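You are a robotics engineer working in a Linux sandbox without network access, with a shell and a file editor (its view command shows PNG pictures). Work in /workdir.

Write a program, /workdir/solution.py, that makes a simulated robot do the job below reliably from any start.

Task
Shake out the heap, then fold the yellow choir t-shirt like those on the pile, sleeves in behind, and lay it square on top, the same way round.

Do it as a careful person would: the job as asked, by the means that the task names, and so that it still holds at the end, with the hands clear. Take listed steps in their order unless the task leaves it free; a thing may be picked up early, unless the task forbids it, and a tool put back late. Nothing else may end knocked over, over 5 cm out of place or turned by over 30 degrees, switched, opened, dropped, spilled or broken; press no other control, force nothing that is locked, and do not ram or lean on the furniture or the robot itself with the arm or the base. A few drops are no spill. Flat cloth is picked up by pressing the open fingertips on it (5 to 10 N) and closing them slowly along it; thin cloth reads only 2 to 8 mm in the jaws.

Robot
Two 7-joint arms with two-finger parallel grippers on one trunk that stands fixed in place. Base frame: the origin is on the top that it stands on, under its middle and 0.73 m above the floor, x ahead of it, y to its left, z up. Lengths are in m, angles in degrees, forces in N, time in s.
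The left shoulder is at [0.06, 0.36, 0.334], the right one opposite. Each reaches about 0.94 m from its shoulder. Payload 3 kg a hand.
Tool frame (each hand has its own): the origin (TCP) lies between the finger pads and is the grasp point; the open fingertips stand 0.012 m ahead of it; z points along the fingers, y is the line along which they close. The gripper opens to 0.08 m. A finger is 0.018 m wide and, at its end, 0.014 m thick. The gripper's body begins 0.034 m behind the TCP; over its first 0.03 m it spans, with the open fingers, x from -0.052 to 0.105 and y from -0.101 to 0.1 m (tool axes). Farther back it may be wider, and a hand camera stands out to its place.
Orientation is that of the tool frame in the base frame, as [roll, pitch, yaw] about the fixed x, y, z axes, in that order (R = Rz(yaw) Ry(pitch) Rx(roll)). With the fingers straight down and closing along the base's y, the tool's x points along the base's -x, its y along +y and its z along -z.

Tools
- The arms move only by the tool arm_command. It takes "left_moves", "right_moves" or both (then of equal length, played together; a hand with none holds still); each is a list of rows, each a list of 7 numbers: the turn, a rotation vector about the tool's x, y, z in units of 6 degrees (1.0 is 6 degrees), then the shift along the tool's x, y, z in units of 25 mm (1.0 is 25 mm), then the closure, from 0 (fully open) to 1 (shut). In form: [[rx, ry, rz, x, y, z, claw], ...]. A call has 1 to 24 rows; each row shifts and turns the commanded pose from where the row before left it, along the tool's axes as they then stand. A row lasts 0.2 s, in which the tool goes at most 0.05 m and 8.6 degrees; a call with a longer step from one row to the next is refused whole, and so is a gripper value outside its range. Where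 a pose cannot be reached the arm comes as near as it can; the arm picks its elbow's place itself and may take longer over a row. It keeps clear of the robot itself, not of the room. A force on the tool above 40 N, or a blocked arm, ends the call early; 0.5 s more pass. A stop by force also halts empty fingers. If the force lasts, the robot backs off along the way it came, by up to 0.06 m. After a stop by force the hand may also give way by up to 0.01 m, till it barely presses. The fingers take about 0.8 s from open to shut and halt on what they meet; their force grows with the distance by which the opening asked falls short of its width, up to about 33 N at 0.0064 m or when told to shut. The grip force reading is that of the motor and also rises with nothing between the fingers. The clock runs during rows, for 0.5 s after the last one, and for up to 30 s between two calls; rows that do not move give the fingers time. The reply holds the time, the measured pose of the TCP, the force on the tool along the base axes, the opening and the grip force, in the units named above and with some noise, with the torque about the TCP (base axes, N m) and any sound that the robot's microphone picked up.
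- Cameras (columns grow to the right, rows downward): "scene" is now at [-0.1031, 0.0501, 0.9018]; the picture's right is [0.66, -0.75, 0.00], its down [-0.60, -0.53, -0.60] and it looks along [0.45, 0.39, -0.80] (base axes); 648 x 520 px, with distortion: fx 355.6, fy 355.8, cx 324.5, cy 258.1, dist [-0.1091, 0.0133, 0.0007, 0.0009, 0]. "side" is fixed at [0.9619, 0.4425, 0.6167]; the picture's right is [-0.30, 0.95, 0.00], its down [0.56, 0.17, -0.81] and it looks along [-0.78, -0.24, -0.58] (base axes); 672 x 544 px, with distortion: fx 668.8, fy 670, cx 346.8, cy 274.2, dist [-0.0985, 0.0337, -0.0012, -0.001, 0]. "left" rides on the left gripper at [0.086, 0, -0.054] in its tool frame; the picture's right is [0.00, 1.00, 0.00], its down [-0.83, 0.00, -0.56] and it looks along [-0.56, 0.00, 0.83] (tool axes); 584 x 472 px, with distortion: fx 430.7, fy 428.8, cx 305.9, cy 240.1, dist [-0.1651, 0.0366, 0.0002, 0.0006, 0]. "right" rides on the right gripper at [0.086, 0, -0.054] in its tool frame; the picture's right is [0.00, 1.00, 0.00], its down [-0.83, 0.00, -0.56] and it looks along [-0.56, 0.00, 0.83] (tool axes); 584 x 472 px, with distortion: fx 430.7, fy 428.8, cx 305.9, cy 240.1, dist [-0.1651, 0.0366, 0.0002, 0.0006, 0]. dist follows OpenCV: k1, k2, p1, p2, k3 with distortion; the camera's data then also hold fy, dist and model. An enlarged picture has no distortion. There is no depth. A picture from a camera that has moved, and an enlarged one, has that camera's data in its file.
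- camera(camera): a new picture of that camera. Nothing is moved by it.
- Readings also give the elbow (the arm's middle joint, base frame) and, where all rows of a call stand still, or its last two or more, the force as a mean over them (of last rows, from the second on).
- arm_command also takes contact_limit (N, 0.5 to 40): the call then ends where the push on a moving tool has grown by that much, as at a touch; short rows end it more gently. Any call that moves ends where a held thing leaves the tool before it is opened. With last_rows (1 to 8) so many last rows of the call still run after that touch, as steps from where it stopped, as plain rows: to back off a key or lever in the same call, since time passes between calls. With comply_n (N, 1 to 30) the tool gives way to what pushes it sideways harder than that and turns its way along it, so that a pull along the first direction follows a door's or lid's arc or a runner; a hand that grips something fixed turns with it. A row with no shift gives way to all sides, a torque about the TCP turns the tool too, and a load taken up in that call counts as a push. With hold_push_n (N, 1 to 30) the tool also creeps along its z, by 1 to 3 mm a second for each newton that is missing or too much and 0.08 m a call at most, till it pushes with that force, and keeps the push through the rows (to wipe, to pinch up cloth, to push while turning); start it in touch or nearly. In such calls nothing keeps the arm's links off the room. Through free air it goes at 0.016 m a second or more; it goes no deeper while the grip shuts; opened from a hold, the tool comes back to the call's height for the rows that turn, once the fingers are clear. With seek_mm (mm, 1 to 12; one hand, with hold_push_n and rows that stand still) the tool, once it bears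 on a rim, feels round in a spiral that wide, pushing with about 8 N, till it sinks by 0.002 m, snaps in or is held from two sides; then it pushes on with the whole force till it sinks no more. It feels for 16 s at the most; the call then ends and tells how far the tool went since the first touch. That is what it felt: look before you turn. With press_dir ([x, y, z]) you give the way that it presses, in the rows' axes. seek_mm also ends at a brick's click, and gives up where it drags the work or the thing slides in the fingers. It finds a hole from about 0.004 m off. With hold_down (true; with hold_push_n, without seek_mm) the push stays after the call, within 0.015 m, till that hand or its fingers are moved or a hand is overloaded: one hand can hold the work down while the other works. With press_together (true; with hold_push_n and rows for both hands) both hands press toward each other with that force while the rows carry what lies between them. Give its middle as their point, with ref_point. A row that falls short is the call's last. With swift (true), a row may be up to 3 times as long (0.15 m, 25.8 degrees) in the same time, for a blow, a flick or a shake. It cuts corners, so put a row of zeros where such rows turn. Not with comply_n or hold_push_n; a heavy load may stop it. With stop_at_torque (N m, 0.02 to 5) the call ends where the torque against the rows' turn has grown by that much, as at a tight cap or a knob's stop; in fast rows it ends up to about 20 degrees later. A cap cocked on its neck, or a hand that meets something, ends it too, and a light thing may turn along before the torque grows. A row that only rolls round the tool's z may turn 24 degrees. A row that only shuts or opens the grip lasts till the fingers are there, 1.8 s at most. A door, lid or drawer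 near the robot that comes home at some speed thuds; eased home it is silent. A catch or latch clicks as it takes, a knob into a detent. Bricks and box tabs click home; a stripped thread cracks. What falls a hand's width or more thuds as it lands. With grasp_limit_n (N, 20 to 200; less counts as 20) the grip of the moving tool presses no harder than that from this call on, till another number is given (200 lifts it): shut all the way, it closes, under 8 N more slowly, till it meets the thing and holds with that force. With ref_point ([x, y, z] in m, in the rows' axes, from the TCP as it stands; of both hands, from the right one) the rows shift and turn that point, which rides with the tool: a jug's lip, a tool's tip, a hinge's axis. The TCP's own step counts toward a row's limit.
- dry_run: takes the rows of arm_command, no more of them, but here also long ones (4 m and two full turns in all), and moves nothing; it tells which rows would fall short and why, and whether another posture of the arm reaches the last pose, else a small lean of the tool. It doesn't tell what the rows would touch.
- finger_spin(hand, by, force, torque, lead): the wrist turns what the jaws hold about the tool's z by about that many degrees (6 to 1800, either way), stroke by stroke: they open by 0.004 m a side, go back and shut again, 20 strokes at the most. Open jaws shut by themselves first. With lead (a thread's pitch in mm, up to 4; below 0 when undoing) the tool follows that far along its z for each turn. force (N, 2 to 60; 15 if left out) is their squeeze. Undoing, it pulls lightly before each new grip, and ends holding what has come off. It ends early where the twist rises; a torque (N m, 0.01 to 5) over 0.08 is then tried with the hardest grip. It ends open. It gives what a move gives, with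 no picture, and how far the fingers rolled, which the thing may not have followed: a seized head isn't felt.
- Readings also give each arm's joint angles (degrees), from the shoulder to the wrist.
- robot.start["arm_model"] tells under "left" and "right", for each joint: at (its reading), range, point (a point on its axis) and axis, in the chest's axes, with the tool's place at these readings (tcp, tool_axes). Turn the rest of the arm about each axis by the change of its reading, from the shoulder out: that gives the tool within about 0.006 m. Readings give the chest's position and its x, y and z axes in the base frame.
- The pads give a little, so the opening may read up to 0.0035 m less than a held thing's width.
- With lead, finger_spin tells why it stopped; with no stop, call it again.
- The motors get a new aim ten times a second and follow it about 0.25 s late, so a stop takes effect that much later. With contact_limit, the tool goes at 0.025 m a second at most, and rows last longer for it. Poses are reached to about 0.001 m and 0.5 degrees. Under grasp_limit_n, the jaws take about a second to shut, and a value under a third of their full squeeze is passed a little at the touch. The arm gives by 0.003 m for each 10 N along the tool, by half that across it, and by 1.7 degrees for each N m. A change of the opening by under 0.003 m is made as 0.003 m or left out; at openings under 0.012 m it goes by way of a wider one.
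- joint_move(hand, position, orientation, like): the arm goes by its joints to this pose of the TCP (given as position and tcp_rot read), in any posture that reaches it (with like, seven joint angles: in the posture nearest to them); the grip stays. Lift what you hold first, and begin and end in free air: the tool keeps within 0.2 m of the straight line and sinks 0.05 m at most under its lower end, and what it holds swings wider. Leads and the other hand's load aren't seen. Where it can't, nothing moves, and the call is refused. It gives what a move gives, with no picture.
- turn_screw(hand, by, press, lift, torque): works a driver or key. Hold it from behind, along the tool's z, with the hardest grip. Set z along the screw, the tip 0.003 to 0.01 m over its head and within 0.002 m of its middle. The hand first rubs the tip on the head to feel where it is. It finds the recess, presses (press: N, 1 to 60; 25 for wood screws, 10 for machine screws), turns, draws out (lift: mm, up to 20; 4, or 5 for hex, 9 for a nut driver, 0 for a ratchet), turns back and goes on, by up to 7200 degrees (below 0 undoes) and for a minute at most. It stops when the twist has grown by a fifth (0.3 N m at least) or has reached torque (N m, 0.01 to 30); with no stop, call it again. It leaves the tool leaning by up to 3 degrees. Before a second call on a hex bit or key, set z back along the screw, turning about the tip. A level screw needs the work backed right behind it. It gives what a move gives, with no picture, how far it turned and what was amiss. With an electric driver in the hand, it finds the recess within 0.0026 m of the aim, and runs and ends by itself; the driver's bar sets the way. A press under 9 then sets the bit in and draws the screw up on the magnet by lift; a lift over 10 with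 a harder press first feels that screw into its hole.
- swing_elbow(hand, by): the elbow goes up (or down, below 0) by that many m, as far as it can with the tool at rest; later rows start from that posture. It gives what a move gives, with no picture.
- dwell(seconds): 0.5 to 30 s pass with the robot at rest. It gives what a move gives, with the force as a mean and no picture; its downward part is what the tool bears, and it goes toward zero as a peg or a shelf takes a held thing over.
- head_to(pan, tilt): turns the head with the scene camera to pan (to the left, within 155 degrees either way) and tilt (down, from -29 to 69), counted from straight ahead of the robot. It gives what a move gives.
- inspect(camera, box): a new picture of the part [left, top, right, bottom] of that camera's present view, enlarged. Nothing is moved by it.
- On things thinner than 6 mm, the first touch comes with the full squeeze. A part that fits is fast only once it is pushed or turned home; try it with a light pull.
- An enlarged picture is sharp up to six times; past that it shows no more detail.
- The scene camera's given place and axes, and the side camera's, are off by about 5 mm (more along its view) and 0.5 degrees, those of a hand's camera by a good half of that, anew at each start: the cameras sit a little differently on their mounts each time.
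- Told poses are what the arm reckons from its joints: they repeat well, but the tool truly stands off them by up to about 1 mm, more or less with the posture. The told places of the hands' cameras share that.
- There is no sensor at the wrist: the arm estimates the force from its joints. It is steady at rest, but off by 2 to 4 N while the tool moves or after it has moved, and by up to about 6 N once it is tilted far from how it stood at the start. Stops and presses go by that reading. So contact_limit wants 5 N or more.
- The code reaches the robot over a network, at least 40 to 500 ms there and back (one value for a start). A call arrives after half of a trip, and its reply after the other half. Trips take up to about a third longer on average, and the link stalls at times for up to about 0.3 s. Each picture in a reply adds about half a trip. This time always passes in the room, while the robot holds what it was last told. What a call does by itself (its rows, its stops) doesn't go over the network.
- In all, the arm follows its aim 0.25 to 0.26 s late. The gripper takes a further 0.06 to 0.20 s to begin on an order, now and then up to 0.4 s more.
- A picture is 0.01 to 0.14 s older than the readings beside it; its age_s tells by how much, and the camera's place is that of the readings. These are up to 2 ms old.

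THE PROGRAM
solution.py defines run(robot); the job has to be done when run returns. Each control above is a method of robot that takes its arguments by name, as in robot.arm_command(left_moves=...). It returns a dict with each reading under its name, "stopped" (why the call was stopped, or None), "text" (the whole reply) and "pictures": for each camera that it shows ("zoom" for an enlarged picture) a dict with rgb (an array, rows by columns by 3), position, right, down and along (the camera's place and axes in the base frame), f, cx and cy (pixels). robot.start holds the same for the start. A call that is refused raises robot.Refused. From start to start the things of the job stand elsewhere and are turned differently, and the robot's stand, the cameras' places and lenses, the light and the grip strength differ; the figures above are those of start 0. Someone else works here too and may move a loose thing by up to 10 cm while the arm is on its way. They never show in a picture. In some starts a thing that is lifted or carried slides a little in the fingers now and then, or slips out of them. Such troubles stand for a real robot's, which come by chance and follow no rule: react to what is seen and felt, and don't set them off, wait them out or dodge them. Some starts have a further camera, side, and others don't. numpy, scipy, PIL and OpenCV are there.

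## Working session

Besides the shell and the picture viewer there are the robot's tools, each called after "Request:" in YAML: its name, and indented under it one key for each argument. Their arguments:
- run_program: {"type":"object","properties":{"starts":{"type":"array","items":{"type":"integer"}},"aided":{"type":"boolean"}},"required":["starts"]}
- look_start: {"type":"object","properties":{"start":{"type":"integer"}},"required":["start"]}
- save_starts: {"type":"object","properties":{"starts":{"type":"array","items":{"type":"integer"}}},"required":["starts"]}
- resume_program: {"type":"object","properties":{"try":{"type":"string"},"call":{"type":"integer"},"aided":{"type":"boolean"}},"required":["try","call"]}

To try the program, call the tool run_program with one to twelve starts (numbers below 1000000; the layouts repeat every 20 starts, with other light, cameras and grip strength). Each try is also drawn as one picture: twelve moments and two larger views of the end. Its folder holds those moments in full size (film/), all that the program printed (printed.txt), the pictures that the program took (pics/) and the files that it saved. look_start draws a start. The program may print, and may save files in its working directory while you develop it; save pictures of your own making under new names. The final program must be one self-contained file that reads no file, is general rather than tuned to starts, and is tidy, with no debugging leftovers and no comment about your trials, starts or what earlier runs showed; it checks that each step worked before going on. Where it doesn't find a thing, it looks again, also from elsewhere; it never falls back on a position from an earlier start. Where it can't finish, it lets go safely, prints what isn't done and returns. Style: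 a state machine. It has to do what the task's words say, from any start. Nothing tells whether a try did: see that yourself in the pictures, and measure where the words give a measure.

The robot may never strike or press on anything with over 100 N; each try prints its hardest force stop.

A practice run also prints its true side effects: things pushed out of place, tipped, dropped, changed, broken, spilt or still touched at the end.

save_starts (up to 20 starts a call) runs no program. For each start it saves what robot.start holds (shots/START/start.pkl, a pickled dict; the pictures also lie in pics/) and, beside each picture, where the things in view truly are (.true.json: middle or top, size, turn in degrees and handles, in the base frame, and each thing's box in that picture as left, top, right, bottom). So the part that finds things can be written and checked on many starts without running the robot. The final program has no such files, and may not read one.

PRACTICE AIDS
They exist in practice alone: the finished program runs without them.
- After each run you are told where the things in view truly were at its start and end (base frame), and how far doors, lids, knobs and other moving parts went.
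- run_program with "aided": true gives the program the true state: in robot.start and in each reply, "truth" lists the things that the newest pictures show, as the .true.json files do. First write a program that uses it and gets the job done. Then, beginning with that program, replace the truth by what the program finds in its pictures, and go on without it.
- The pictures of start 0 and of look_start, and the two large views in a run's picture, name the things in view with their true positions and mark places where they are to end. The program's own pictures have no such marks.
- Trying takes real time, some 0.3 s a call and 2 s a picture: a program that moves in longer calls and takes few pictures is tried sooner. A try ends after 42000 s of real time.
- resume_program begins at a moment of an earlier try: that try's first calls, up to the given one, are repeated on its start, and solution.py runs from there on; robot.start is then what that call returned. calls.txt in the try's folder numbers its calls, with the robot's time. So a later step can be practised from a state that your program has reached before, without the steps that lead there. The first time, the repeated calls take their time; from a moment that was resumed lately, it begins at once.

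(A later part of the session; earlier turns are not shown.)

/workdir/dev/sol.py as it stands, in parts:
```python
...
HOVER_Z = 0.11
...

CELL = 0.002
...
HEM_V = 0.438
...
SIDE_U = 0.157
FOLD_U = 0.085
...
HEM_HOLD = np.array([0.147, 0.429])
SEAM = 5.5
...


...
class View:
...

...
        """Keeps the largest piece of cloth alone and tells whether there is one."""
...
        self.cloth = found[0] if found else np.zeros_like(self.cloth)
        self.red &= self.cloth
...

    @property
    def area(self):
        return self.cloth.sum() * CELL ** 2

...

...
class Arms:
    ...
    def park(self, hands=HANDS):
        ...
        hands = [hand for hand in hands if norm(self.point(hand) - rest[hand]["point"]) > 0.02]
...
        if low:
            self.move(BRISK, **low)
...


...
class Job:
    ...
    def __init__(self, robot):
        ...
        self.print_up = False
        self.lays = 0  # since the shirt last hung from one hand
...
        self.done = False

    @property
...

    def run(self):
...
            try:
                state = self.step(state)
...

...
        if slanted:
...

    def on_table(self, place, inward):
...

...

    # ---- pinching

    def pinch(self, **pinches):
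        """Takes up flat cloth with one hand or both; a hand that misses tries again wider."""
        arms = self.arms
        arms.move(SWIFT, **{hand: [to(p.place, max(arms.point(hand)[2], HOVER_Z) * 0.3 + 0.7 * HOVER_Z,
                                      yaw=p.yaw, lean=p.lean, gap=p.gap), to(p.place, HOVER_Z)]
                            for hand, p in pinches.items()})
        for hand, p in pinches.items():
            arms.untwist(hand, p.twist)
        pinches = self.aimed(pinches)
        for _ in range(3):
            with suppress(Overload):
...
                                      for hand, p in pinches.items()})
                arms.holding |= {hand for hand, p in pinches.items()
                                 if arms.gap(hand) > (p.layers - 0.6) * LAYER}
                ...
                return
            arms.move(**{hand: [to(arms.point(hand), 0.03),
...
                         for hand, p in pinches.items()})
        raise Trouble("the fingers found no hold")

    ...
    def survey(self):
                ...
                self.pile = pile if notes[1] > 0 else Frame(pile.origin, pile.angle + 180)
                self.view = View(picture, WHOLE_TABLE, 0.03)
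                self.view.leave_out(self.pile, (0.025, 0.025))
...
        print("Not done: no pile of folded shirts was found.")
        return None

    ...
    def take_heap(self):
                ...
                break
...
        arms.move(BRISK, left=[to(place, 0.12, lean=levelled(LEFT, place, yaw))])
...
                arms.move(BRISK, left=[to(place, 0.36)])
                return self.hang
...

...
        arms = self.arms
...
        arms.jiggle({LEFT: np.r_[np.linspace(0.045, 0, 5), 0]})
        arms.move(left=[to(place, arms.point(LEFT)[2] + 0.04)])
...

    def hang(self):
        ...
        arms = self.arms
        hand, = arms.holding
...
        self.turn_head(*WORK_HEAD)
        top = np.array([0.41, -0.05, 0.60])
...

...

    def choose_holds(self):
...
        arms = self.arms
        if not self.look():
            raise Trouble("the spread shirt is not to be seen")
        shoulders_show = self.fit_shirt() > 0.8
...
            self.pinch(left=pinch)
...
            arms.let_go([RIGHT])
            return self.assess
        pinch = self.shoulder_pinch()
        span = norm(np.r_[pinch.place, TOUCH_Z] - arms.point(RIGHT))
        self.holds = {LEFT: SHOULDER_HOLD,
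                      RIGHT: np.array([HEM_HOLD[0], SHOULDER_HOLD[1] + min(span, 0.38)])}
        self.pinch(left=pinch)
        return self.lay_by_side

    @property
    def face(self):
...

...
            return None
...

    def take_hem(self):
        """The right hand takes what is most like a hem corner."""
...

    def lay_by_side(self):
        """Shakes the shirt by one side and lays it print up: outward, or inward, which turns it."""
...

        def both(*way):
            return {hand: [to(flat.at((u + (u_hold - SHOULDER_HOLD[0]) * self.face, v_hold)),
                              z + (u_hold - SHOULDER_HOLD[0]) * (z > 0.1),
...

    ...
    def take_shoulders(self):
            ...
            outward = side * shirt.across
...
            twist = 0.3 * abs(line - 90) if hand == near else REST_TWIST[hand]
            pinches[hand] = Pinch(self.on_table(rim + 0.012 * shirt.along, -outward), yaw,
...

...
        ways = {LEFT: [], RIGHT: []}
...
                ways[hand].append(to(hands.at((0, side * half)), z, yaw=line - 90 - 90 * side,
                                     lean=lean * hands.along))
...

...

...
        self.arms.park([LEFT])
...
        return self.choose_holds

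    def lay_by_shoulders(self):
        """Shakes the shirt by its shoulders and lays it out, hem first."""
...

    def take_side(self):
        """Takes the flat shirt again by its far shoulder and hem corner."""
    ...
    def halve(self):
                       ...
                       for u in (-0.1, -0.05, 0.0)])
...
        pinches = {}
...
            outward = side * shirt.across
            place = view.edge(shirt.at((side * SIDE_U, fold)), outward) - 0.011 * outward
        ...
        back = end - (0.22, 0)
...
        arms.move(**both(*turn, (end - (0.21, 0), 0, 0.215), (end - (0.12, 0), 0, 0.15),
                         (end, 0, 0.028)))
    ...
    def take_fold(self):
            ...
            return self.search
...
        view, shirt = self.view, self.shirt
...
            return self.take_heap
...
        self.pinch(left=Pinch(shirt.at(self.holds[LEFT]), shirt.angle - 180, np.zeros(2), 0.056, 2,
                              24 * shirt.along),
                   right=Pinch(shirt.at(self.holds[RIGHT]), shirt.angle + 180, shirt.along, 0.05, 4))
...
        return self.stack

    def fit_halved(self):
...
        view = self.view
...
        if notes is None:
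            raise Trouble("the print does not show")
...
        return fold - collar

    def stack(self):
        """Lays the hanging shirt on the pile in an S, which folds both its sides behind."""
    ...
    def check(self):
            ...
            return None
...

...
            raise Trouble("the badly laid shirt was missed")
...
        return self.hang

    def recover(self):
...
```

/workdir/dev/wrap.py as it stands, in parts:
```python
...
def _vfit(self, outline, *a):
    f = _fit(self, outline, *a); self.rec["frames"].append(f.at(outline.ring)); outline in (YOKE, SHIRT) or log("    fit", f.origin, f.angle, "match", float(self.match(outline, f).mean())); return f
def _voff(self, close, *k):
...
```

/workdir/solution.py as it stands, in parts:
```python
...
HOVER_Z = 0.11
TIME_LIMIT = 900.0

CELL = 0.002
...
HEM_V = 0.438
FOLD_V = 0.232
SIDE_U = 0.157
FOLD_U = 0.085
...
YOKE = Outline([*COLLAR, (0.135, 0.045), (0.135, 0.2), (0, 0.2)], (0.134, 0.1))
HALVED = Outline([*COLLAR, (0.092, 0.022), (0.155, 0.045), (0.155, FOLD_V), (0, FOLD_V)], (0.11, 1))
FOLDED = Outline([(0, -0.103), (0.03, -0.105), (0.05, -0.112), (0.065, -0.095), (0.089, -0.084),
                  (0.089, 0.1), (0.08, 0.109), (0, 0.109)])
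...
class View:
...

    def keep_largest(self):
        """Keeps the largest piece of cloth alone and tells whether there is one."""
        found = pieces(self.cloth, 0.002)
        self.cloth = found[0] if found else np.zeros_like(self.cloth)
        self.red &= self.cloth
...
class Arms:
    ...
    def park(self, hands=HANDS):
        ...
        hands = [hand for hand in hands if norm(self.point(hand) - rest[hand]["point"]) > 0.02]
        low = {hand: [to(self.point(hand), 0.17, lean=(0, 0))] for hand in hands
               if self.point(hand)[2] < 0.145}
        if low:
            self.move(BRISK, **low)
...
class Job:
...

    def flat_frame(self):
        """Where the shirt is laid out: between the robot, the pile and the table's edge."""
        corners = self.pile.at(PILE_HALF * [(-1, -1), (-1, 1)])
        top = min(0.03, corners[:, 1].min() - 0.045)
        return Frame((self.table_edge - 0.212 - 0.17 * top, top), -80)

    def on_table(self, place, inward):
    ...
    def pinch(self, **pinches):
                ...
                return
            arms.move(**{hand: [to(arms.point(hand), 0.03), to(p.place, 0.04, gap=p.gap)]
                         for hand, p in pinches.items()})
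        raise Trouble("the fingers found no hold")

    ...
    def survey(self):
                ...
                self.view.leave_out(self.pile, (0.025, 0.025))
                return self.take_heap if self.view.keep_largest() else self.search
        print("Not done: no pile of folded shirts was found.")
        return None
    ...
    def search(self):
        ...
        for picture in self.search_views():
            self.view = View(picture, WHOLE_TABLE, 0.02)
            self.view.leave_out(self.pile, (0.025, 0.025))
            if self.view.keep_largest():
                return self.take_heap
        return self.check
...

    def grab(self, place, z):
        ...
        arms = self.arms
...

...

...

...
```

```bash
cd /workdir/dev; python - <<'E'
s=open('sol.py').read()
def rep(a,b,n=1):
    global s
    assert s.count(a)==n,(s.count(a),a)
    s=s.replace(a,b)
# ---- constants
rep('''TIME_LIMIT = 900.0
''','''TIME_LIMIT = 1400.0
''')
rep('''FOLD_V = 0.232
''','''FOLD_V = 0.228
''')
rep('''HALVED = Outline([*COLLAR, (0.092, 0.022), (0.155, 0.045), (0.155, FOLD_V), (0, FOLD_V)], (0.11, 1))
''','')
rep('''    def keep_largest(self):
        """Keeps the largest piece of cloth alone and tells whether there is one."""
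        found = pieces(self.cloth, 0.002)
''','''    def keep_largest(self, least=0.002):
        """Keeps the largest piece of cloth alone and tells whether there is one."""
        found = pieces(self.cloth, least)
''')
rep('''        low = {hand: [to(self.point(hand), 0.17, lean=(0, 0))] for hand in hands
               if self.point(hand)[2] < 0.145}
''','''        low = {hand: [to(self.point(hand), 0.17)] for hand in hands if self.point(hand)[2] < 0.145}
''')
# ---- job
rep('''        self.lays = 0  # since the shirt last hung from one hand
        self.done = False

    def run(self):
        state, deadline = self.survey, self.arms.reading["time_s"] + TIME_LIMIT
        troubles = 0
        while state and self.arms.reading["time_s"] < deadline and troubles < 25:
''','''        self.lays = 0  # since the shirt last hung from one hand
        self.hem_shaken = False  # likewise
        self.done = False

    @property
    def time_left(self):
        return self.robot.start["time_s"] + TIME_LIMIT - self.arms.reading["time_s"]

    def run(self):
        state, troubles = self.survey, 0
        while state and self.time_left > 0 and troubles < 25:
''')
rep('''    def flat_frame(self):
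        """Where the shirt is laid out: between the robot, the pile and the table's edge."""
        corners = self.pile.at(PILE_HALF * [(-1, -1), (-1, 1)])
        top = min(0.03, corners[:, 1].min() - 0.045)
        return Frame((self.table_edge - 0.212 - 0.17 * top, top), -80)
''','''    def flat_frame(self, slanted=False):
        """Where the shirt is laid out; slanted, it leaves both arms room to take it by its middle."""
        top = self.pile.at(PILE_HALF * [(-1, -1), (-1, 1)])[:, 1].min() - 0.045
        if slanted:
            return Frame((self.table_edge - 0.245, min(top - 0.01, 0.03)), -68)
        return Frame((self.table_edge - 0.212 - 0.17 * min(top, 0.03), min(top, 0.03)), -80)
''')
rep('''    # ---- pinching

    def pinch(self, **pinches):
        """Takes up flat cloth with one hand or both; a hand that misses tries again wider."""
        arms = self.arms
''','''    def off_pile(self, place, gap):
        """The place, moved away from the pile until the open fingers are clear of it."""
        local = self.pile.local(place)
        away = local - np.clip(local, -PILE_HALF, PILE_HALF)
        return place + unit(away) @ self.pile.axes * max(gap / 2 + 0.038 - norm(away), 0)

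    # ---- pinching

    def pinch(self, **pinches):
        """Takes up flat cloth with one hand or both; a hand that misses tries again wider."""
        arms = self.arms
''')
rep('''        for hand, p in pinches.items():
            lean = levelled(hand, p.place, p.yaw, p.lean)
            tilt = norm(lean + bow(hand, np.r_[p.place, 0]))
            z = TOUCH_Z + 0.007 * np.sin(np.radians(tilt)) + 0.001 * (p.layers - 1)
            ways[hand] = [to(p.place, 0.036, gap=p.gap, lean=lean), to(p.place, z + 0.004),
                          to(p.place, z)]
''','''        for hand, p in pinches.items():
            lean = levelled(hand, p.place, p.yaw, p.lean)
            tilt = norm(lean + bow(hand, np.r_[p.place, 0]))
            z = TOUCH_Z + 0.007 * np.sin(np.radians(tilt)) + 0.001 * (p.layers - 1)
            ways[hand] = [to(p.place, 0.036, gap=p.gap, lean=lean), to(p.place, z + 0.004),
                          to(p.place, z)]
''')
rep('''        pinches = self.aimed(pinches)
        for _ in range(3):
            with suppress(Overload):
                self.press_and_close(pinches)
''','''        pinches = self.aimed(pinches)
        for _ in range(3):
            with suppress(Overload):
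                self.press_and_close({hand: p._replace(place=self.off_pile(p.place, p.gap))
                                      for hand, p in pinches.items()})
''')
rep('''            arms.move(**{hand: [to(arms.point(hand), 0.03), to(p.place, 0.04, gap=p.gap)]
                         for hand, p in pinches.items()})
''','''            arms.move(**{hand: [to(arms.point(hand), 0.03),
                                to(self.off_pile(p.place, p.gap), 0.04, gap=p.gap)]
                         for hand, p in pinches.items()})
''')
rep('''                return self.take_heap if self.view.keep_largest() else self.search
''','''                return self.take_heap if self.view.keep_largest(HEAP_AREA) else self.search
''')
rep('''            self.view = View(picture, WHOLE_TABLE, 0.02)
            self.view.leave_out(self.pile, (0.025, 0.025))
            if self.view.keep_largest():
''','''            self.view = View(picture, WHOLE_TABLE, 0.03)
            self.view.leave_out(self.pile, (0.04, 0.04))
            if self.view.keep_largest(HEAP_AREA):
''')
rep('''SEAM = 5.5
''','''SEAM = 5.5
HEAP_AREA = 0.007
''')
rep('''        arms.move(BRISK, left=[to(place, 0.12, lean=levelled(LEFT, place, yaw))])
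        for z in (0.056, TOUCH_Z) if view.area < 0.04 else (TOUCH_Z,):
            if self.grab(place, z):
''','''        place = self.off_pile(place, 0.07)
        arms.move(BRISK, left=[to(place, 0.12, lean=levelled(LEFT, place, yaw))])
        for z in (0.056, TOUCH_Z - 0.005) if view.area < 0.04 else (TOUCH_Z - 0.005,):
            if self.grab(place, 0.056, z):
''')
rep('''    def grab(self, place, z):
        """Sinks the open left hand to a height, or till it meets something, and shuts it."""
        arms = self.arms
        arms.move(left=[to(place, max(z, 0.056), gap=0.056)])
        if z < 0.056:
            arms.move(left=[to(place, z - 0.005)], contact_limit=8)
''','''    def grab(self, place, free_z, z):
        """Sinks the open left hand, from a free height on by feel, and shuts it."""
        arms = self.arms
        arms.move(left=[to(place, free_z, gap=0.056)])
        if z < free_z:
            arms.move(left=[to(place, z)], contact_limit=8)
''')
rep('''        hand, = arms.holding
        self.lays = 0
''','''        hand, = arms.holding
        self.lays, self.hem_shaken = 0, False
''')
a=s.index('    def choose_holds(self):'); b=s.index('    @property\n    def face(self):')
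s=s[:a]+'''    def choose_holds(self):
        """Adds a shoulder or the other hem corner to the right hand's hold, where that serves."""
        arms = self.arms
        if not self.look():
            raise Trouble("the spread shirt is not to be seen")
        shoulders_show = self.fit_shirt() > 0.8
        if not shoulders_show and not self.hem_shaken and (pinch := self.other_hem_corner()):
            self.pinch(left=pinch)
            return self.lay_by_hem
        if (shoulders_show and self.within_reach(self.face)
                or norm(self.shirt.local(arms.point(RIGHT)) - HEM_HOLD) > 0.11
                or self.seen(0.04, 0.18, -0.01, 0.08, band=0.014) < 0.6):
            arms.let_go([RIGHT])
            return self.assess
        pinch = self.shoulder_pinch()
        span = norm(np.r_[pinch.place, TOUCH_Z] - arms.point(RIGHT))
        self.holds = {LEFT: SHOULDER_HOLD,
                      RIGHT: np.array([HEM_HOLD[0], SHOULDER_HOLD[1] + min(span, 0.38)])}
        self.pinch(left=pinch)
        return self.lay_by_side

'''+s[b:]
a=s.index('    def shoulder_by_distance(self):'); b=s.index('    def take_hem(self):')
s=s[:a]+'''    def other_hem_corner(self):
        """The pinch at a corner that stands out a hem's width from the right hand, or None."""
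        held = self.arms.point(RIGHT)
        tip, inward = self.view.tip(np.array([0.95, 0.31]))
        if not 0.25 < norm(np.r_[tip, TOUCH_Z] - held) < 0.335:
            return None
        return Pinch(self.on_table(tip + 0.013 * inward, inward), heading(tip - held[:2]) - 180,
                     inward, corner=True)

'''+s[b:]
rep('''        arms, flat = self.arms, self.flat_frame()

        def both(*way):
            return {hand: [to(flat.at((u + (u_hold''','''        arms, flat = self.arms, self.flat_frame(slanted=self.print_up and self.lays > 0)

        def both(*way):
            return {hand: [to(flat.at((u + (u_hold''')
rep('''            rim = self.view.edge(shirt.at((side * 0.124, 0.039)), -shirt.along, 0.02)
''','''            rim = self.view.edge(shirt.at((side * 0.124, 0.049)), -shirt.along, 0.035)
''')
a=s.index('    def lay_by_shoulders(self):'); b=s.index('    def take_side(self):')
s=s[:a]+'''    def carry(self, pace, way):
        """Moves both holds as one: each step gives their middle, height, line and wrists' leans."""
        half = norm((self.arms.point(LEFT) - self.arms.point(RIGHT))) / 2 + 0.001
        ways = {LEFT: [], RIGHT: []}
        for middle, z, line, *leans in way:
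            hands = Frame(middle, line)
            for hand, side, lean in zip(HANDS, (1, -1), leans or (parting(line), -parting(line))):
                ways[hand].append(to(hands.at((0, side * half)), z, yaw=line - 90 - 90 * side,
                                     lean=lean * hands.along))
        self.arms.move(pace, **ways)

    def shake_out(self, line):
        """Lifts the shirt with both hands, turns it to that line and shakes it."""
        left, right = (self.arms.point(hand)[:2] for hand in HANDS)
        start, taken, high = (left + right) / 2, wrapped(heading(left - right), 90), (0.45, -0.15)
        self.carry(BRISK, [(start + (high - start) * k, min(0.1 + 0.9 * k, 0.55),
                            taken + (line - taken) * k) for k in np.linspace(0, 1, 6)])
        self.arms.shake(2)

    def lay_by_hem(self):
        """Shakes the shirt by its hem and lays it down collar first, which frees its shoulders."""
        collar = np.array([self.table_edge - 0.135, self.flat_frame().origin[1] - 0.1])
        end = np.array([0.315, -0.325])
        self.shake_out(100)
        self.carry(STEADY, [(collar + (0.01, 0.01), 0.51, 135), (collar, 0.465, 145)]
                   + [(collar + (end - collar) * k, z, line) for k, z, line in (
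                       (0.1, 0.405, 145), (0.5, 0.3, 138), (0.95, 0.17, 120), (1, 0.07, 118))])
        self.arms.let_go([LEFT])
        self.arms.park([LEFT])
        self.hem_shaken = True
        return self.choose_holds

    def lay_by_shoulders(self):
        """Shakes the shirt by its shoulders and lays it out, hem first."""
        flat = self.flat_frame()
        self.shake_out(70)
        self.carry(STEADY, [(flat.at((0.03, 0.36)), 0.45, 45, 0, 12),
                            (flat.at((0, 0.465)), 0.425, 26, 0, 17),
                            (flat.at((0, 0.44)), 0.365, 26, 3, 14),
                            (flat.at((0.015, 0.33)), 0.27, 28, 18, 5),
                            (flat.at((0.012, 0.16)), 0.13, 24, 20, 3),
                            (flat.at((0, 0.05)), 0.028, 13, 14, 0)])
        self.arms.let_go(HANDS)
        return self.assess

    def assess(self):
        """Looks at the shirt on the table and chooses how to go on."""
        self.arms.park()
        if not self.look():
            return self.search
        view = self.view
        self.lays += 1
        if view.area < 0.04:
            return self.take_heap
        yoke = self.fit_shirt()
        if yoke < (0.55 if view.area > 0.105 else 0.75) or self.lays > 6:
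            return self.take_hem if view.area > 0.055 else self.take_heap
        shirt, flat = self.shirt, self.flat_frame()
        if (yoke < 0.75 or abs(wrapped(shirt.angle - flat.angle)) > 25
                or norm(shirt.at(SHIRT.middle) - flat.at(SHIRT.middle)) > 0.12
                or self.seen(-0.11, 0.07, 0.4, 0.5, band=0.035) < 0.75):
            return self.take_shoulders
        if self.print_up and view.seam(shirt, 1) > SEAM:
            return self.take_hem
        if self.print_up and view.seam(shirt, -1) < SEAM and self.lies_flat() and self.has_room():
            return self.halve
        return self.take_side

    def lies_flat(self):
        body = SHIRT.inside[(np.abs(SHIRT.inside[:, 0]) < 0.11) & (SHIRT.depth(SHIRT.inside) > 0.025)]
        body = self.shirt.at(body)
        return (self.view.read(self.view.bare, body[body[:, 0] < self.table_edge - 0.01]).sum() <= 2
                and self.seen(-0.2, 0.2, 0.225, 0.25, band=0.033) > 0.85
                and self.seen(-0.1, 0.07, 0.4, 0.5, band=0.024) > 0.8)

    def has_room(self):
        """Whether the arms can take the middle of the shirt's sides without crowding each other."""
        near, far = self.shirt.at([(-SIDE_U, FOLD_V), (SIDE_U, FOLD_V)])
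        return (self.shirt.angle > -81 and norm(near - SHOULDER_OF[RIGHT]) > 0.17
                and near[0] > 0.195 and far[0] < self.table_edge + 0.015)

'''+s[b:]
rep('''        fold = (hem + 0.022) / 2
        pinches = {}
        for hand, side, yaw, slant in ((LEFT, 1, -180, 18), (RIGHT, -1, 0, 5)):
''','''        fold = 0.512 * hem
        pinches = {}
        for hand, side, yaw, slant in ((LEFT, 1, -180, 18), (RIGHT, -1, 0, 0)):
''')
rep('''        turn = [(middle + (back - middle) * k ** 2, shirt.angle * (1 - k), 0.25)
                for k in np.linspace(0, 1, 5)]
''','''        turn = [(middle + (back - middle) * k ** 2, shirt.angle * (1 - k), min(0.1 + k, 0.25))
                for k in (0, 0.15, 0.35, 0.55, 0.78, 1)]
''')
a=s.index('        fold = self.fit_halved()'); b=s.index('    def stack(self):')
s=s[:a]+'''        length = self.fit_halved()
        view, shirt = self.view, self.shirt
        if abs(length - FOLD_V) > 0.023 or max(view.seam(shirt, side) for side in (-1, 1)) > SEAM:
            return self.take_heap
        shoulder = shirt.local(view.edge(shirt.at((-0.1, 0.025)), -shirt.along))[1]
        self.holds = {LEFT: np.array([-FOLD_U, length - 0.013]),
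                      RIGHT: np.array([-FOLD_U, np.clip(shoulder + 0.02, 0.036, 0.06)])}
        self.pinch(left=Pinch(shirt.at(self.holds[LEFT]), shirt.angle - 180, np.zeros(2), 0.056, 2,
                              24 * shirt.along),
                   right=Pinch(shirt.at(self.holds[RIGHT]), shirt.angle + 180, shirt.along, 0.05, 4))
        self.holds = {hand: hold - (0, length / 2 + 0.003) for hand, hold in self.holds.items()}
        return self.stack

    def fit_halved(self):
        """Finds the halved shirt by its print and its fold; tells how long it is."""
        view = self.view
        notes = print_place(view, self.shirt, (0.2, 0.35))
        if notes is None:
            raise Trouble("the print does not show")
        chest, across = Frame(self.shirt.at(notes), 0), np.linspace(-0.1, 0.06, 9)
        rim = [chest.local(view.edge(chest.at((u, 0.08)), chest.along, 0.04))[1] for u in across]
        slope, fold = np.polyfit(across, rim, 1)
        chest = Frame(chest.origin, -np.degrees(np.arctan(slope)))
        cloth = chest.local(view.points[view.cloth])
        collar = cloth[np.abs(cloth[:, 0]) < FOLD_U, 1].min()
        self.shirt = Frame(chest.at((0, collar)), chest.angle)
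        return fold - collar

'''+s[b:]
rep('''        self.arms.move(BRISK, left=[to(self.pile.origin + (0.03, -0.02), 0.14, yaw=-90, lean=(0, 0))])
        if not self.grab(self.arms.point(LEFT)[:2], PILE_TOP):
            raise Trouble("the badly laid shirt was missed")
        self.arms.move(BRISK, left=[to((0.41, 0.12), 0.4)])
        return self.hang
''','''        return self.take_off if self.time_left > 250 else None

    def take_off(self):
        """Lifts a badly laid shirt off the pile."""
        place = self.pile.at((0, 0.04))
        self.arms.move(BRISK, left=[to(place, 0.17, yaw=-90, lean=levelled(LEFT, place, -90))])
        if not self.grab(place, PILE_TOP + 0.06, PILE_TOP + 0.012):
            raise Trouble("the badly laid shirt was missed")
        self.arms.move(left=[to(place, 0.45, lean=(0, 0))])
        return self.hang
''')
open('sol.py','w').write(s)
E
sed -i 's/outline in (YOKE, SHIRT)/outline in (YOKE, SHIRT)/' wrap.py; grep -n "HALVED\|def seen" sol.py wrap.py; awk 'length>104' sol.py | head
```

```text
sol.py:860:    def seen(self, u0, u1, v0, v1, outline=SHIRT, band=0.009):
wrap.py:58:    def seen(self, *a, **k):
```

```bash
cd /workdir/dev; wc -l sol.py; sed -n 1,420p sol.py
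```

```text
1191 sol.py
"""Shake out a heaped t-shirt, fold it like those on the pile and lay it square on top.

The lowest point of a hanging shirt is one of its corners. The hands pass the shirt from corner to
corner and shake it until they hold a shoulder and a hem corner, and lay it out flat, print up. They
fold the lower half under the upper one, take it up along one side fold, so that this side hangs
behind, and lay it on the pile in an S, which puts the other side behind too.

Places on a shirt are (u, v): u across from its middle line, v along it from the top of the collar.
"""

from contextlib import suppress
from typing import NamedTuple

import cv2
import numpy as np
from scipy.ndimage import binary_fill_holes
from scipy.spatial.transform import Rotation

LEFT, RIGHT = HANDS = ("left", "right")
SHOULDER_OF = {LEFT: np.array([0.06, 0.36]), RIGHT: np.array([0.06, -0.36])}
YAW_MIDDLE = {LEFT: -90.0, RIGHT: 90.0}
REST_TWIST = {LEFT: -15.0, RIGHT: -25.0}  # an upper arm twists the other way as it swings inward
UPPER_ARM, FOREARM = 0.3266, 0.3928
FINGERS_DOWN = Rotation.from_euler("y", 180, degrees=True)
FULL_GAP = 0.08
LAYER = 0.0019  # gap of the jaws for each pinched layer
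TOUCH_Z = 0.017  # the open fingertips are about to touch flat cloth
HOVER_Z = 0.11
TIME_LIMIT = 1400.0

CELL = 0.002
WORK_HEAD = (0, 56)
WORK_BOX = [225, 195, 540, 447]
WORK_AREA = ((0.06, -0.58), (0.62, 0.20))
WHOLE_TABLE = ((0.0, -0.60), (0.64, 0.88))

PILE_TOP = 0.048
PILE_HALF = np.array([0.0945, 0.1145])
HEM_V = 0.438
FOLD_V = 0.228
SIDE_U = 0.157
FOLD_U = 0.085
SHOULDER_HOLD = np.array([0.128, 0.053])
HEM_HOLD = np.array([0.147, 0.429])
SEAM = 5.5
HEAP_AREA = 0.007


class Trouble(Exception):
    """A step did not work out."""


class Overload(Trouble):
    """A move was stopped."""


# ---------------------------------------------------------------- geometry


def norm(vector):
    return np.linalg.norm(vector, axis=-1)


def unit(vector):
    return np.asarray(vector, float) / max(norm(vector), 1e-9)


def heading(vector):
    return float(np.degrees(np.arctan2(vector[1], vector[0])))


def wrapped(angle, middle=0.0, period=360.0):
    return (angle - middle + period / 2) % period - period / 2 + middle


class Frame:
    """A place and direction on the table; `along` runs from a shirt's collar to its hem."""

    def __init__(self, origin, angle):
        self.origin = np.array(origin[:2], float)
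        self.angle = wrapped(float(angle))
        self.along = np.array([np.cos(np.radians(angle)), np.sin(np.radians(angle))])
        self.across = np.array([-self.along[1], self.along[0]])
        self.axes = np.array([self.across, self.along])

    def at(self, places):
        return self.origin + np.asarray(places) @ self.axes

    def local(self, points):
        return (np.asarray(points)[..., :2] - self.origin) @ self.axes.T


class Outline:
    """A symmetric shape, given by its half: points within it, and on the firm part of its rim."""

    def __init__(self, half, firm_within=(1.0, 1.0)):
        half = np.array(half)
        self.ring = np.vstack([half, half[-2::-1] * [-1, 1]])
        rim, normals = [], []
        for start, end in zip(self.ring, self.ring[1:]):
            count = max(1, round(norm(end - start) / 0.01))
            rim += [start + (end - start) * (k + 0.5) / count for k in range(count)]
            normals += [unit(end - start)[::-1] * [1, -1]] * count
        firm = (np.abs(rim) < firm_within).all(1)
        self.rim, self.normals = np.array(rim)[firm], np.array(normals)[firm]
        self.middle = (self.ring.min(0) + self.ring.max(0)) / 2
        grid = self.middle + np.mgrid[-12:13, -12:13].reshape(2, -1).T * 0.025
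        self.inside = grid[self.depth(grid) > 0]

    def depth(self, places):
        """How far the places lie within the shape."""
        ring = self.ring.astype(np.float32)
        return np.array([cv2.pointPolygonTest(ring, tuple(map(float, p)), True) for p in places])


COLLAR = [(0, 0.016), (0.03, 0.011), (0.051, 0)]
SLEEVE = [(0.247, 0.11), (0.203, 0.194), (0.160, 0.178)]
SHIRT = Outline([*COLLAR, (0.135, 0.045), *SLEEVE, (SIDE_U, HEM_V), (0, HEM_V)])
YOKE = Outline([*COLLAR, (0.135, 0.045), (0.135, 0.2), (0, 0.2)], (0.134, 0.1))
FOLDED = Outline([(0, -0.103), (0.03, -0.105), (0.05, -0.112), (0.065, -0.095), (0.089, -0.084),
                  (0.089, 0.1), (0.08, 0.109), (0, 0.109)])


# ---------------------------------------------------------------- seeing


def project(picture, points):
    """Columns and rows at which a picture shows the points; -1 where it cannot."""
    offset = np.float32(points - np.asarray(picture["position"]))
    x, y, depth = (offset @ np.float32(picture[axis]) for axis in ("right", "down", "along"))
    x, y = x / np.maximum(depth, 0.01), y / np.maximum(depth, 0.01)
    r2 = x * x + y * y
    if picture.get("dist") is not None:
        k1, k2, p1, p2, k3 = picture["dist"]
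        radial = 1 + r2 * (k1 + r2 * (k2 + r2 * k3))
        x, y = (x * radial + 2 * p1 * x * y + p2 * (r2 + 2 * x * x),
                y * radial + 2 * p2 * x * y + p1 * (r2 + 2 * y * y))
    columns = picture["f"] * x + picture["cx"]
    rows = picture.get("fy", picture["f"]) * y + picture["cy"]
    return [np.float32(np.where((depth > 0.01) & (r2 < 2.2), v, -1)) for v in (columns, rows)]


def classify(picture, points):
    """Which of the points look like yellow cloth and green table, and how red they are."""
    image = cv2.GaussianBlur(picture["rgb"].astype(np.float32), (0, 0), 0.8)
    r, g, b = cv2.split(cv2.remap(image, *project(picture, points), cv2.INTER_LINEAR))
    warm = (g - b) / (r + g + b + 2)
    yellow = (warm > 0.18) & (r > 0.95 * g) & (g > 0.66 * r) & (r > 20)
    green = (g > 1.08 * r + 1) & (g > 1.08 * b) & (g > 12)
    return yellow, green, (r + 12) / (g + 12) * (r > 60)


def morph(mask, operation, size):
    kernel = cv2.getStructuringElement(cv2.MORPH_ELLIPSE, (size, size))
    return cv2.morphologyEx(mask.astype(np.uint8), operation, kernel) > 0


def pieces(mask, least):
    """The connected parts of a mask with at least that area, largest first."""
    _, labels, stats, _ = cv2.connectedComponentsWithStats(mask.astype(np.uint8))
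    areas = stats[1:, cv2.CC_STAT_AREA] * CELL ** 2
    return [labels == k + 1 for k in np.argsort(-areas) if areas[k] >= least]


class View:
    """A picture laid onto a level plane: where it shows cloth, bare table and red print."""

    def __init__(self, picture, area, height=0.003, shift=(0.0, 0.0)):
        self.picture, self.height, self.shift = picture, height, shift
        self.corner = np.array(area[0])
        size = np.round((area[1] - self.corner) / CELL).astype(int) + 1
        self.points = self.corner + CELL * np.moveaxis(np.indices(size), 0, -1)
        cloth, self.bare, redness = classify(
            picture, np.dstack([self.points - shift, np.full(size, height)]))
        cloth = morph(cloth, cv2.MORPH_OPEN, 3)
        self.cloth = binary_fill_holes(morph(cloth, cv2.MORPH_CLOSE, 7)) & ~self.bare
        usual = np.percentile(redness[cloth], 70) if cloth.any() else np.inf
        self.red = (redness > 1.13 * usual) & morph(self.cloth, cv2.MORPH_ERODE, 7)

    def forget(self, part):
        self.cloth, self.bare, self.red = (m & ~part for m in (self.cloth, self.bare, self.red))

    def leave_out(self, pile, margin):
        self.forget((np.abs(pile.local(self.points)) < PILE_HALF + margin).all(-1))

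    def keep_largest(self, least=0.002):
        """Keeps the largest piece of cloth alone and tells whether there is one."""
        found = pieces(self.cloth, least)
        self.cloth = found[0] if found else np.zeros_like(self.cloth)
        self.red &= self.cloth
        return bool(found)

    @property
    def area(self):
        return self.cloth.sum() * CELL ** 2

    @property
    def sign(self):
        return np.float32(self.cloth) - np.float32(self.bare)

    def read(self, layer, points):
        index = np.round((np.asarray(points) - self.corner) / CELL).astype(int)
        return layer[tuple(np.moveaxis(index.clip(0, np.array(layer.shape) - 1), -1, 0))]

    def edge(self, point, outward, span=0.03):
        """Where the cloth ends on the line through a point; the point itself if it does not."""
        line = point + np.outer(np.arange(-span, span, CELL / 2), outward)
        on = np.flatnonzero(self.read(self.cloth, line))
        return line[on[-1]] if len(on) and on[-1] < len(line) - 1 else point

    def tip(self, outward, near=None, radius=0.05):
        """The cloth's outermost point in a direction, and the way from there into the cloth."""
        cloth = self.points[self.cloth]
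        among = cloth if near is None else cloth[norm(cloth - near) < radius]
        if len(among) < 20:
            raise Trouble("there is no corner to take")
        reach = among @ outward
        tip = among[reach > reach.max() - 0.003].mean(0)
        tip = among[np.argmin(norm(among - tip))]
        return tip, unit(cloth[norm(cloth - tip) < 0.05].mean(0) - tip)

    def match(self, outline, frame, band=0.009):
        """For each point of the rim: 1 where the cloth ends there, about 0 where it does not."""
        inner, outer = (self.read(self.sign, frame.at(outline.rim + side * band * outline.normals))
                        for side in (-1, 1))
        return (inner - outer) / 2

    def seam(self, frame, side):
        """How much a seam, as of a sleeve, stands out of the grain on one side of a shirt's chest."""
        places = np.moveaxis(np.mgrid[58:104, 48:222], 0, -1) * (0.001 * side, 0.001)
        points = np.dstack([frame.at(places) - self.shift, np.full(places.shape[:2], self.height)])
        patch = cv2.remap(self.picture["rgb"], *project(self.picture, points), cv2.INTER_CUBIC)
        shade = np.log(patch[..., :2].sum(-1, dtype=np.float32) + 10)
        responses = []
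        for angle in range(0, 180, 10):
            across, along = Frame((0, 0), angle).local(np.mgrid[-14:15, -14:15].T).T
            wide, thin = (np.exp(-(along / 7) ** 2 / 2 - (across / s) ** 2 / 2) for s in (2.2, 1.3))
            responses.append(cv2.filter2D(shade, -1, wide / wide.sum() - thin / thin.sum()))
        lines = np.max(responses, 0)[12:-12, 12:-12]
        return float(np.median(lines.max(1)) / np.median(lines))

    def fit(self, outline, middle, angle, turn, slide):
        """The frame in which an outline best covers the cloth and follows its edges."""
        pad = int((slide + 0.42) / CELL)
        sign = np.pad(self.sign, pad)
        cover = np.pad(np.float32(self.cloth), pad).ravel()
        strides = np.array([sign.shape[1], 1])

        def index(offsets):
            return np.round(offsets / CELL).astype(np.int32) @ strides

        def search(field, band, middle, angles, shifts, thin):
            rim, normals = outline.rim[::thin] - outline.middle, outline.normals[::thin]
            starts = index(middle + shifts - self.corner + pad * CELL)[:, None]
            best = []
            for angle in angles:
                axes = Frame((0, 0), angle).axes
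                inner, outer = (field.take(starts + index((rim + side * band * normals) @ axes),
                                           mode="clip").sum(1) for side in (-1, 1))
                covered = cover.take(starts + index((outline.inside - outline.middle) @ axes),
                                     mode="clip").sum(1)
                score = (inner - outer) * 0.005 * thin + covered * 0.005
                best.append((score.max(), angle, middle + shifts[score.argmax()]))
            return best

        def grid(step, count):
            return np.mgrid[-count:count + 1, -count:count + 1].reshape(2, -1).T * step

        coarse, medium, fine = (cv2.GaussianBlur(sign, (0, 0), s).ravel() for s in (3, 2, 1.2))
        rough = search(coarse, 0.014, np.asarray(middle), angle + np.arange(-turn, turn + 1, 5),
                       grid(0.012, round(slide / 0.012)), 2)
        polished = []
        for _, angle, middle in sorted(rough, key=lambda entry: -entry[0])[:8]:
            for field, band, turns, step in ((medium, 0.008, 1.5, 0.004), (fine, 0.005, 0.5, 0.002)):
                score, angle, middle = max(
                    search(field, band, middle, angle + turns * np.arange(-2, 3), grid(step, 2), 1),
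                    key=lambda entry: entry[0])
            polished.append((score, angle, middle))
        _, angle, middle = max(polished, key=lambda entry: entry[0])
        return Frame(Frame(middle, angle).at(-outline.middle), angle)

    def offset_to(self, close_up, span):
        """The shift that lays this view onto a close-up, and the share in which they then agree."""
        steps = round(span / CELL)
        size = np.array(close_up.cloth.shape) + 2 * steps
        around = close_up.corner + CELL * (np.moveaxis(np.indices(size), 0, -1) - steps)
        wide, near = self.read(self.sign, around), close_up.sign
        agree = cv2.matchTemplate(wide, near, cv2.TM_CCORR)
        known = cv2.matchTemplate(np.abs(wide), np.abs(near), cv2.TM_CCORR)
        if known[steps, steps] < 0.2 * near.size:
            return np.zeros(2), 1.0
        share = 0.5 + 0.5 * agree / np.maximum(known, 1)
        shifts = CELL * (steps - np.moveaxis(np.indices(share.shape), 0, -1))
        best = np.unravel_index(np.argmax(share - 0.8 * norm(shifts)), share.shape)
        return shifts[best], float(share[best])


def find_pile(view, middle, angle, turn, slide):
    """The pile's frame, from its middle, and the share of its rim that is seen there."""
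    view.bare = ~view.cloth
    pile = view.fit(FOLDED, middle, angle, turn, slide)
    return pile, float(view.match(FOLDED, pile).mean())


def print_place(view, frame, half):
    """Where the red print lies within a box about the frame's origin, or None."""
    red = frame.local(view.points[view.red])
    red = red[(np.abs(red) < half).all(1)]
    return red.mean(0) if len(red) >= 15 else None


# ---------------------------------------------------------------- moving


class Pace(NamedTuple):
    step: float
    turn: float


SLOW, STEADY, BRISK, SWIFT = Pace(0.026, 6), Pace(0.046, 8), Pace(0.075, 14), Pace(0.11, 22)


class Spot(NamedTuple):
    """A hand's pose: `lean` is the way and angle by which its wrist leans from upright."""
    point: np.ndarray
    yaw: float
    lean: np.ndarray
    gap: float


def to(place=None, z=None, **changes):
    """The changes that make a hand's next Spot."""
    if place is not None:
        changes["point"] = np.array([place[0], place[1], z], float)
    if "lean" in changes:
        changes["lean"] = np.array(changes["lean"], float)
    return changes


def bow(hand, point):
    """The lean that keeps the wrist clear of its own shoulder, and adds reach far from it."""
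    out = point[:2] - SHOULDER_OF[hand]
    stretch = np.hypot(norm(out), 1.1 * max(point[2] - 0.1, 0))
    near = np.interp(norm(out), [0.12, 0.19, 0.31], [45, 30, 0])
    return unit(out) * (near - np.interp(stretch, [0.76, 0.99], [0, 50]))


def levelled(hand, place, yaw, lean=(0.0, 0.0)):
    """The lean with which both fingertips meet the table together."""
    closing = Frame((0, 0), yaw).across
    return lean - closing * ((lean + bow(hand, np.r_[place, 0])) @ closing)


def rotations(hand, spots):
    leans = np.array([s.lean + bow(hand, s.point) for s in spots])
    tilts = Rotation.from_rotvec(np.radians(leans) @ [[0, 1, 0], [-1, 0, 0]])
    return tilts * Rotation.from_euler("z", [[s.yaw] for s in spots], degrees=True) * FINGERS_DOWN


def posture(hand, spot, twist):
    """Joint angles that about reach a spot, with the elbow over the arm."""
    out = spot.point[:2] - SHOULDER_OF[hand]
    lean = np.radians((spot.lean + bow(hand, spot.point)) @ unit(out))
    wrist = (norm(out) + 0.21 * np.sin(lean) - 0.088 * np.cos(lean),
             spot.point[2] + 0.21 * np.cos(lean) + 0.088 * np.sin(lean) - 0.334)
    span = min(norm(wrist), 0.71)
    at_shoulder, at_wrist = (np.degrees(np.arccos((span ** 2 + a ** 2 - b ** 2) / (2 * a * span)))
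                             for a, b in ((UPPER_ARM, FOREARM), (FOREARM, UPPER_ARM)))
    shoulder, elbow = 75.4 - heading(wrist) - at_shoulder, 26.8 + at_shoulder + at_wrist
    side = 1 if hand == RIGHT else -1
    return [side * heading(out) - twist, shoulder, twist, elbow, 0.0,
            180 - shoulder - elbow - np.degrees(lean), side * (heading(out) - spot.yaw)]


def rows_through(hand, spots):
    """The rows of arm_command that lead from the first spot through the others."""
    turned = rotations(hand, spots)
    back = turned[:-1].inv()
    shifts = back.apply(np.diff([s.point for s in spots], axis=0))
    claws = np.clip([1 - s.gap / FULL_GAP for s in spots[1:]], 0, 1)
    return np.c_[np.degrees((back * turned[1:]).as_rotvec()) / 6, shifts / 0.025, claws]


def between(start, goal, count):
    return [Spot(*(a + (b - a) * k / count for a, b in zip(start, goal))) for k in range(count + 1)]


class Arms:
    """Both arms, moved through Spots; raises Trouble where they stop, fall short or lose cloth."""

    def __init__(self, robot):
        self.robot = robot
        self.reading = robot.start
        self.spot = {hand: self.measured(hand, self.gap(hand)) for hand in HANDS}
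        self.holding = {hand for hand in HANDS if 0.4 * LAYER < self.gap(hand) < 0.015}
        for hand in self.holding:
            self.spot[hand] = self.spot[hand]._replace(gap=0.0)

    def gap(self, hand):
        return self.reading[f"{hand}_finger_gap"]

    def point(self, hand):
        return self.spot[hand].point

    def measured(self, hand, gap):
        point = np.array(self.reading[f"{hand}_position"], float)
        turned = Rotation.from_euler("xyz", self.reading[f"{hand}_tcp_rot"], degrees=True)
        up = turned.apply([0, 0, -1])
        lean = unit(up[:2]) * np.degrees(np.arccos(np.clip(up[2], -1, 1)))
        upright = Rotation.from_rotvec(np.radians([lean[1], -lean[0], 0])) * turned
        yaw = wrapped(heading(upright.apply([-1, 0, 0])), YAW_MIDDLE[hand])
        return Spot(point, yaw, lean - bow(hand, point), gap)

    def play(self, paths, **options):
        """Plays one row for each spot of the paths, which are equally long."""
        for first in range(0, len(next(iter(paths.values()))), 24):
            part = {hand: path[first:first + 24] for hand, path in paths.items()}
            moves = {f"{hand}_moves": rows_through(hand, [self.spot[hand], *path]).tolist()
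                     for hand, path in part.items()}
            self.reading = self.robot.arm_command(**moves, **options)
```

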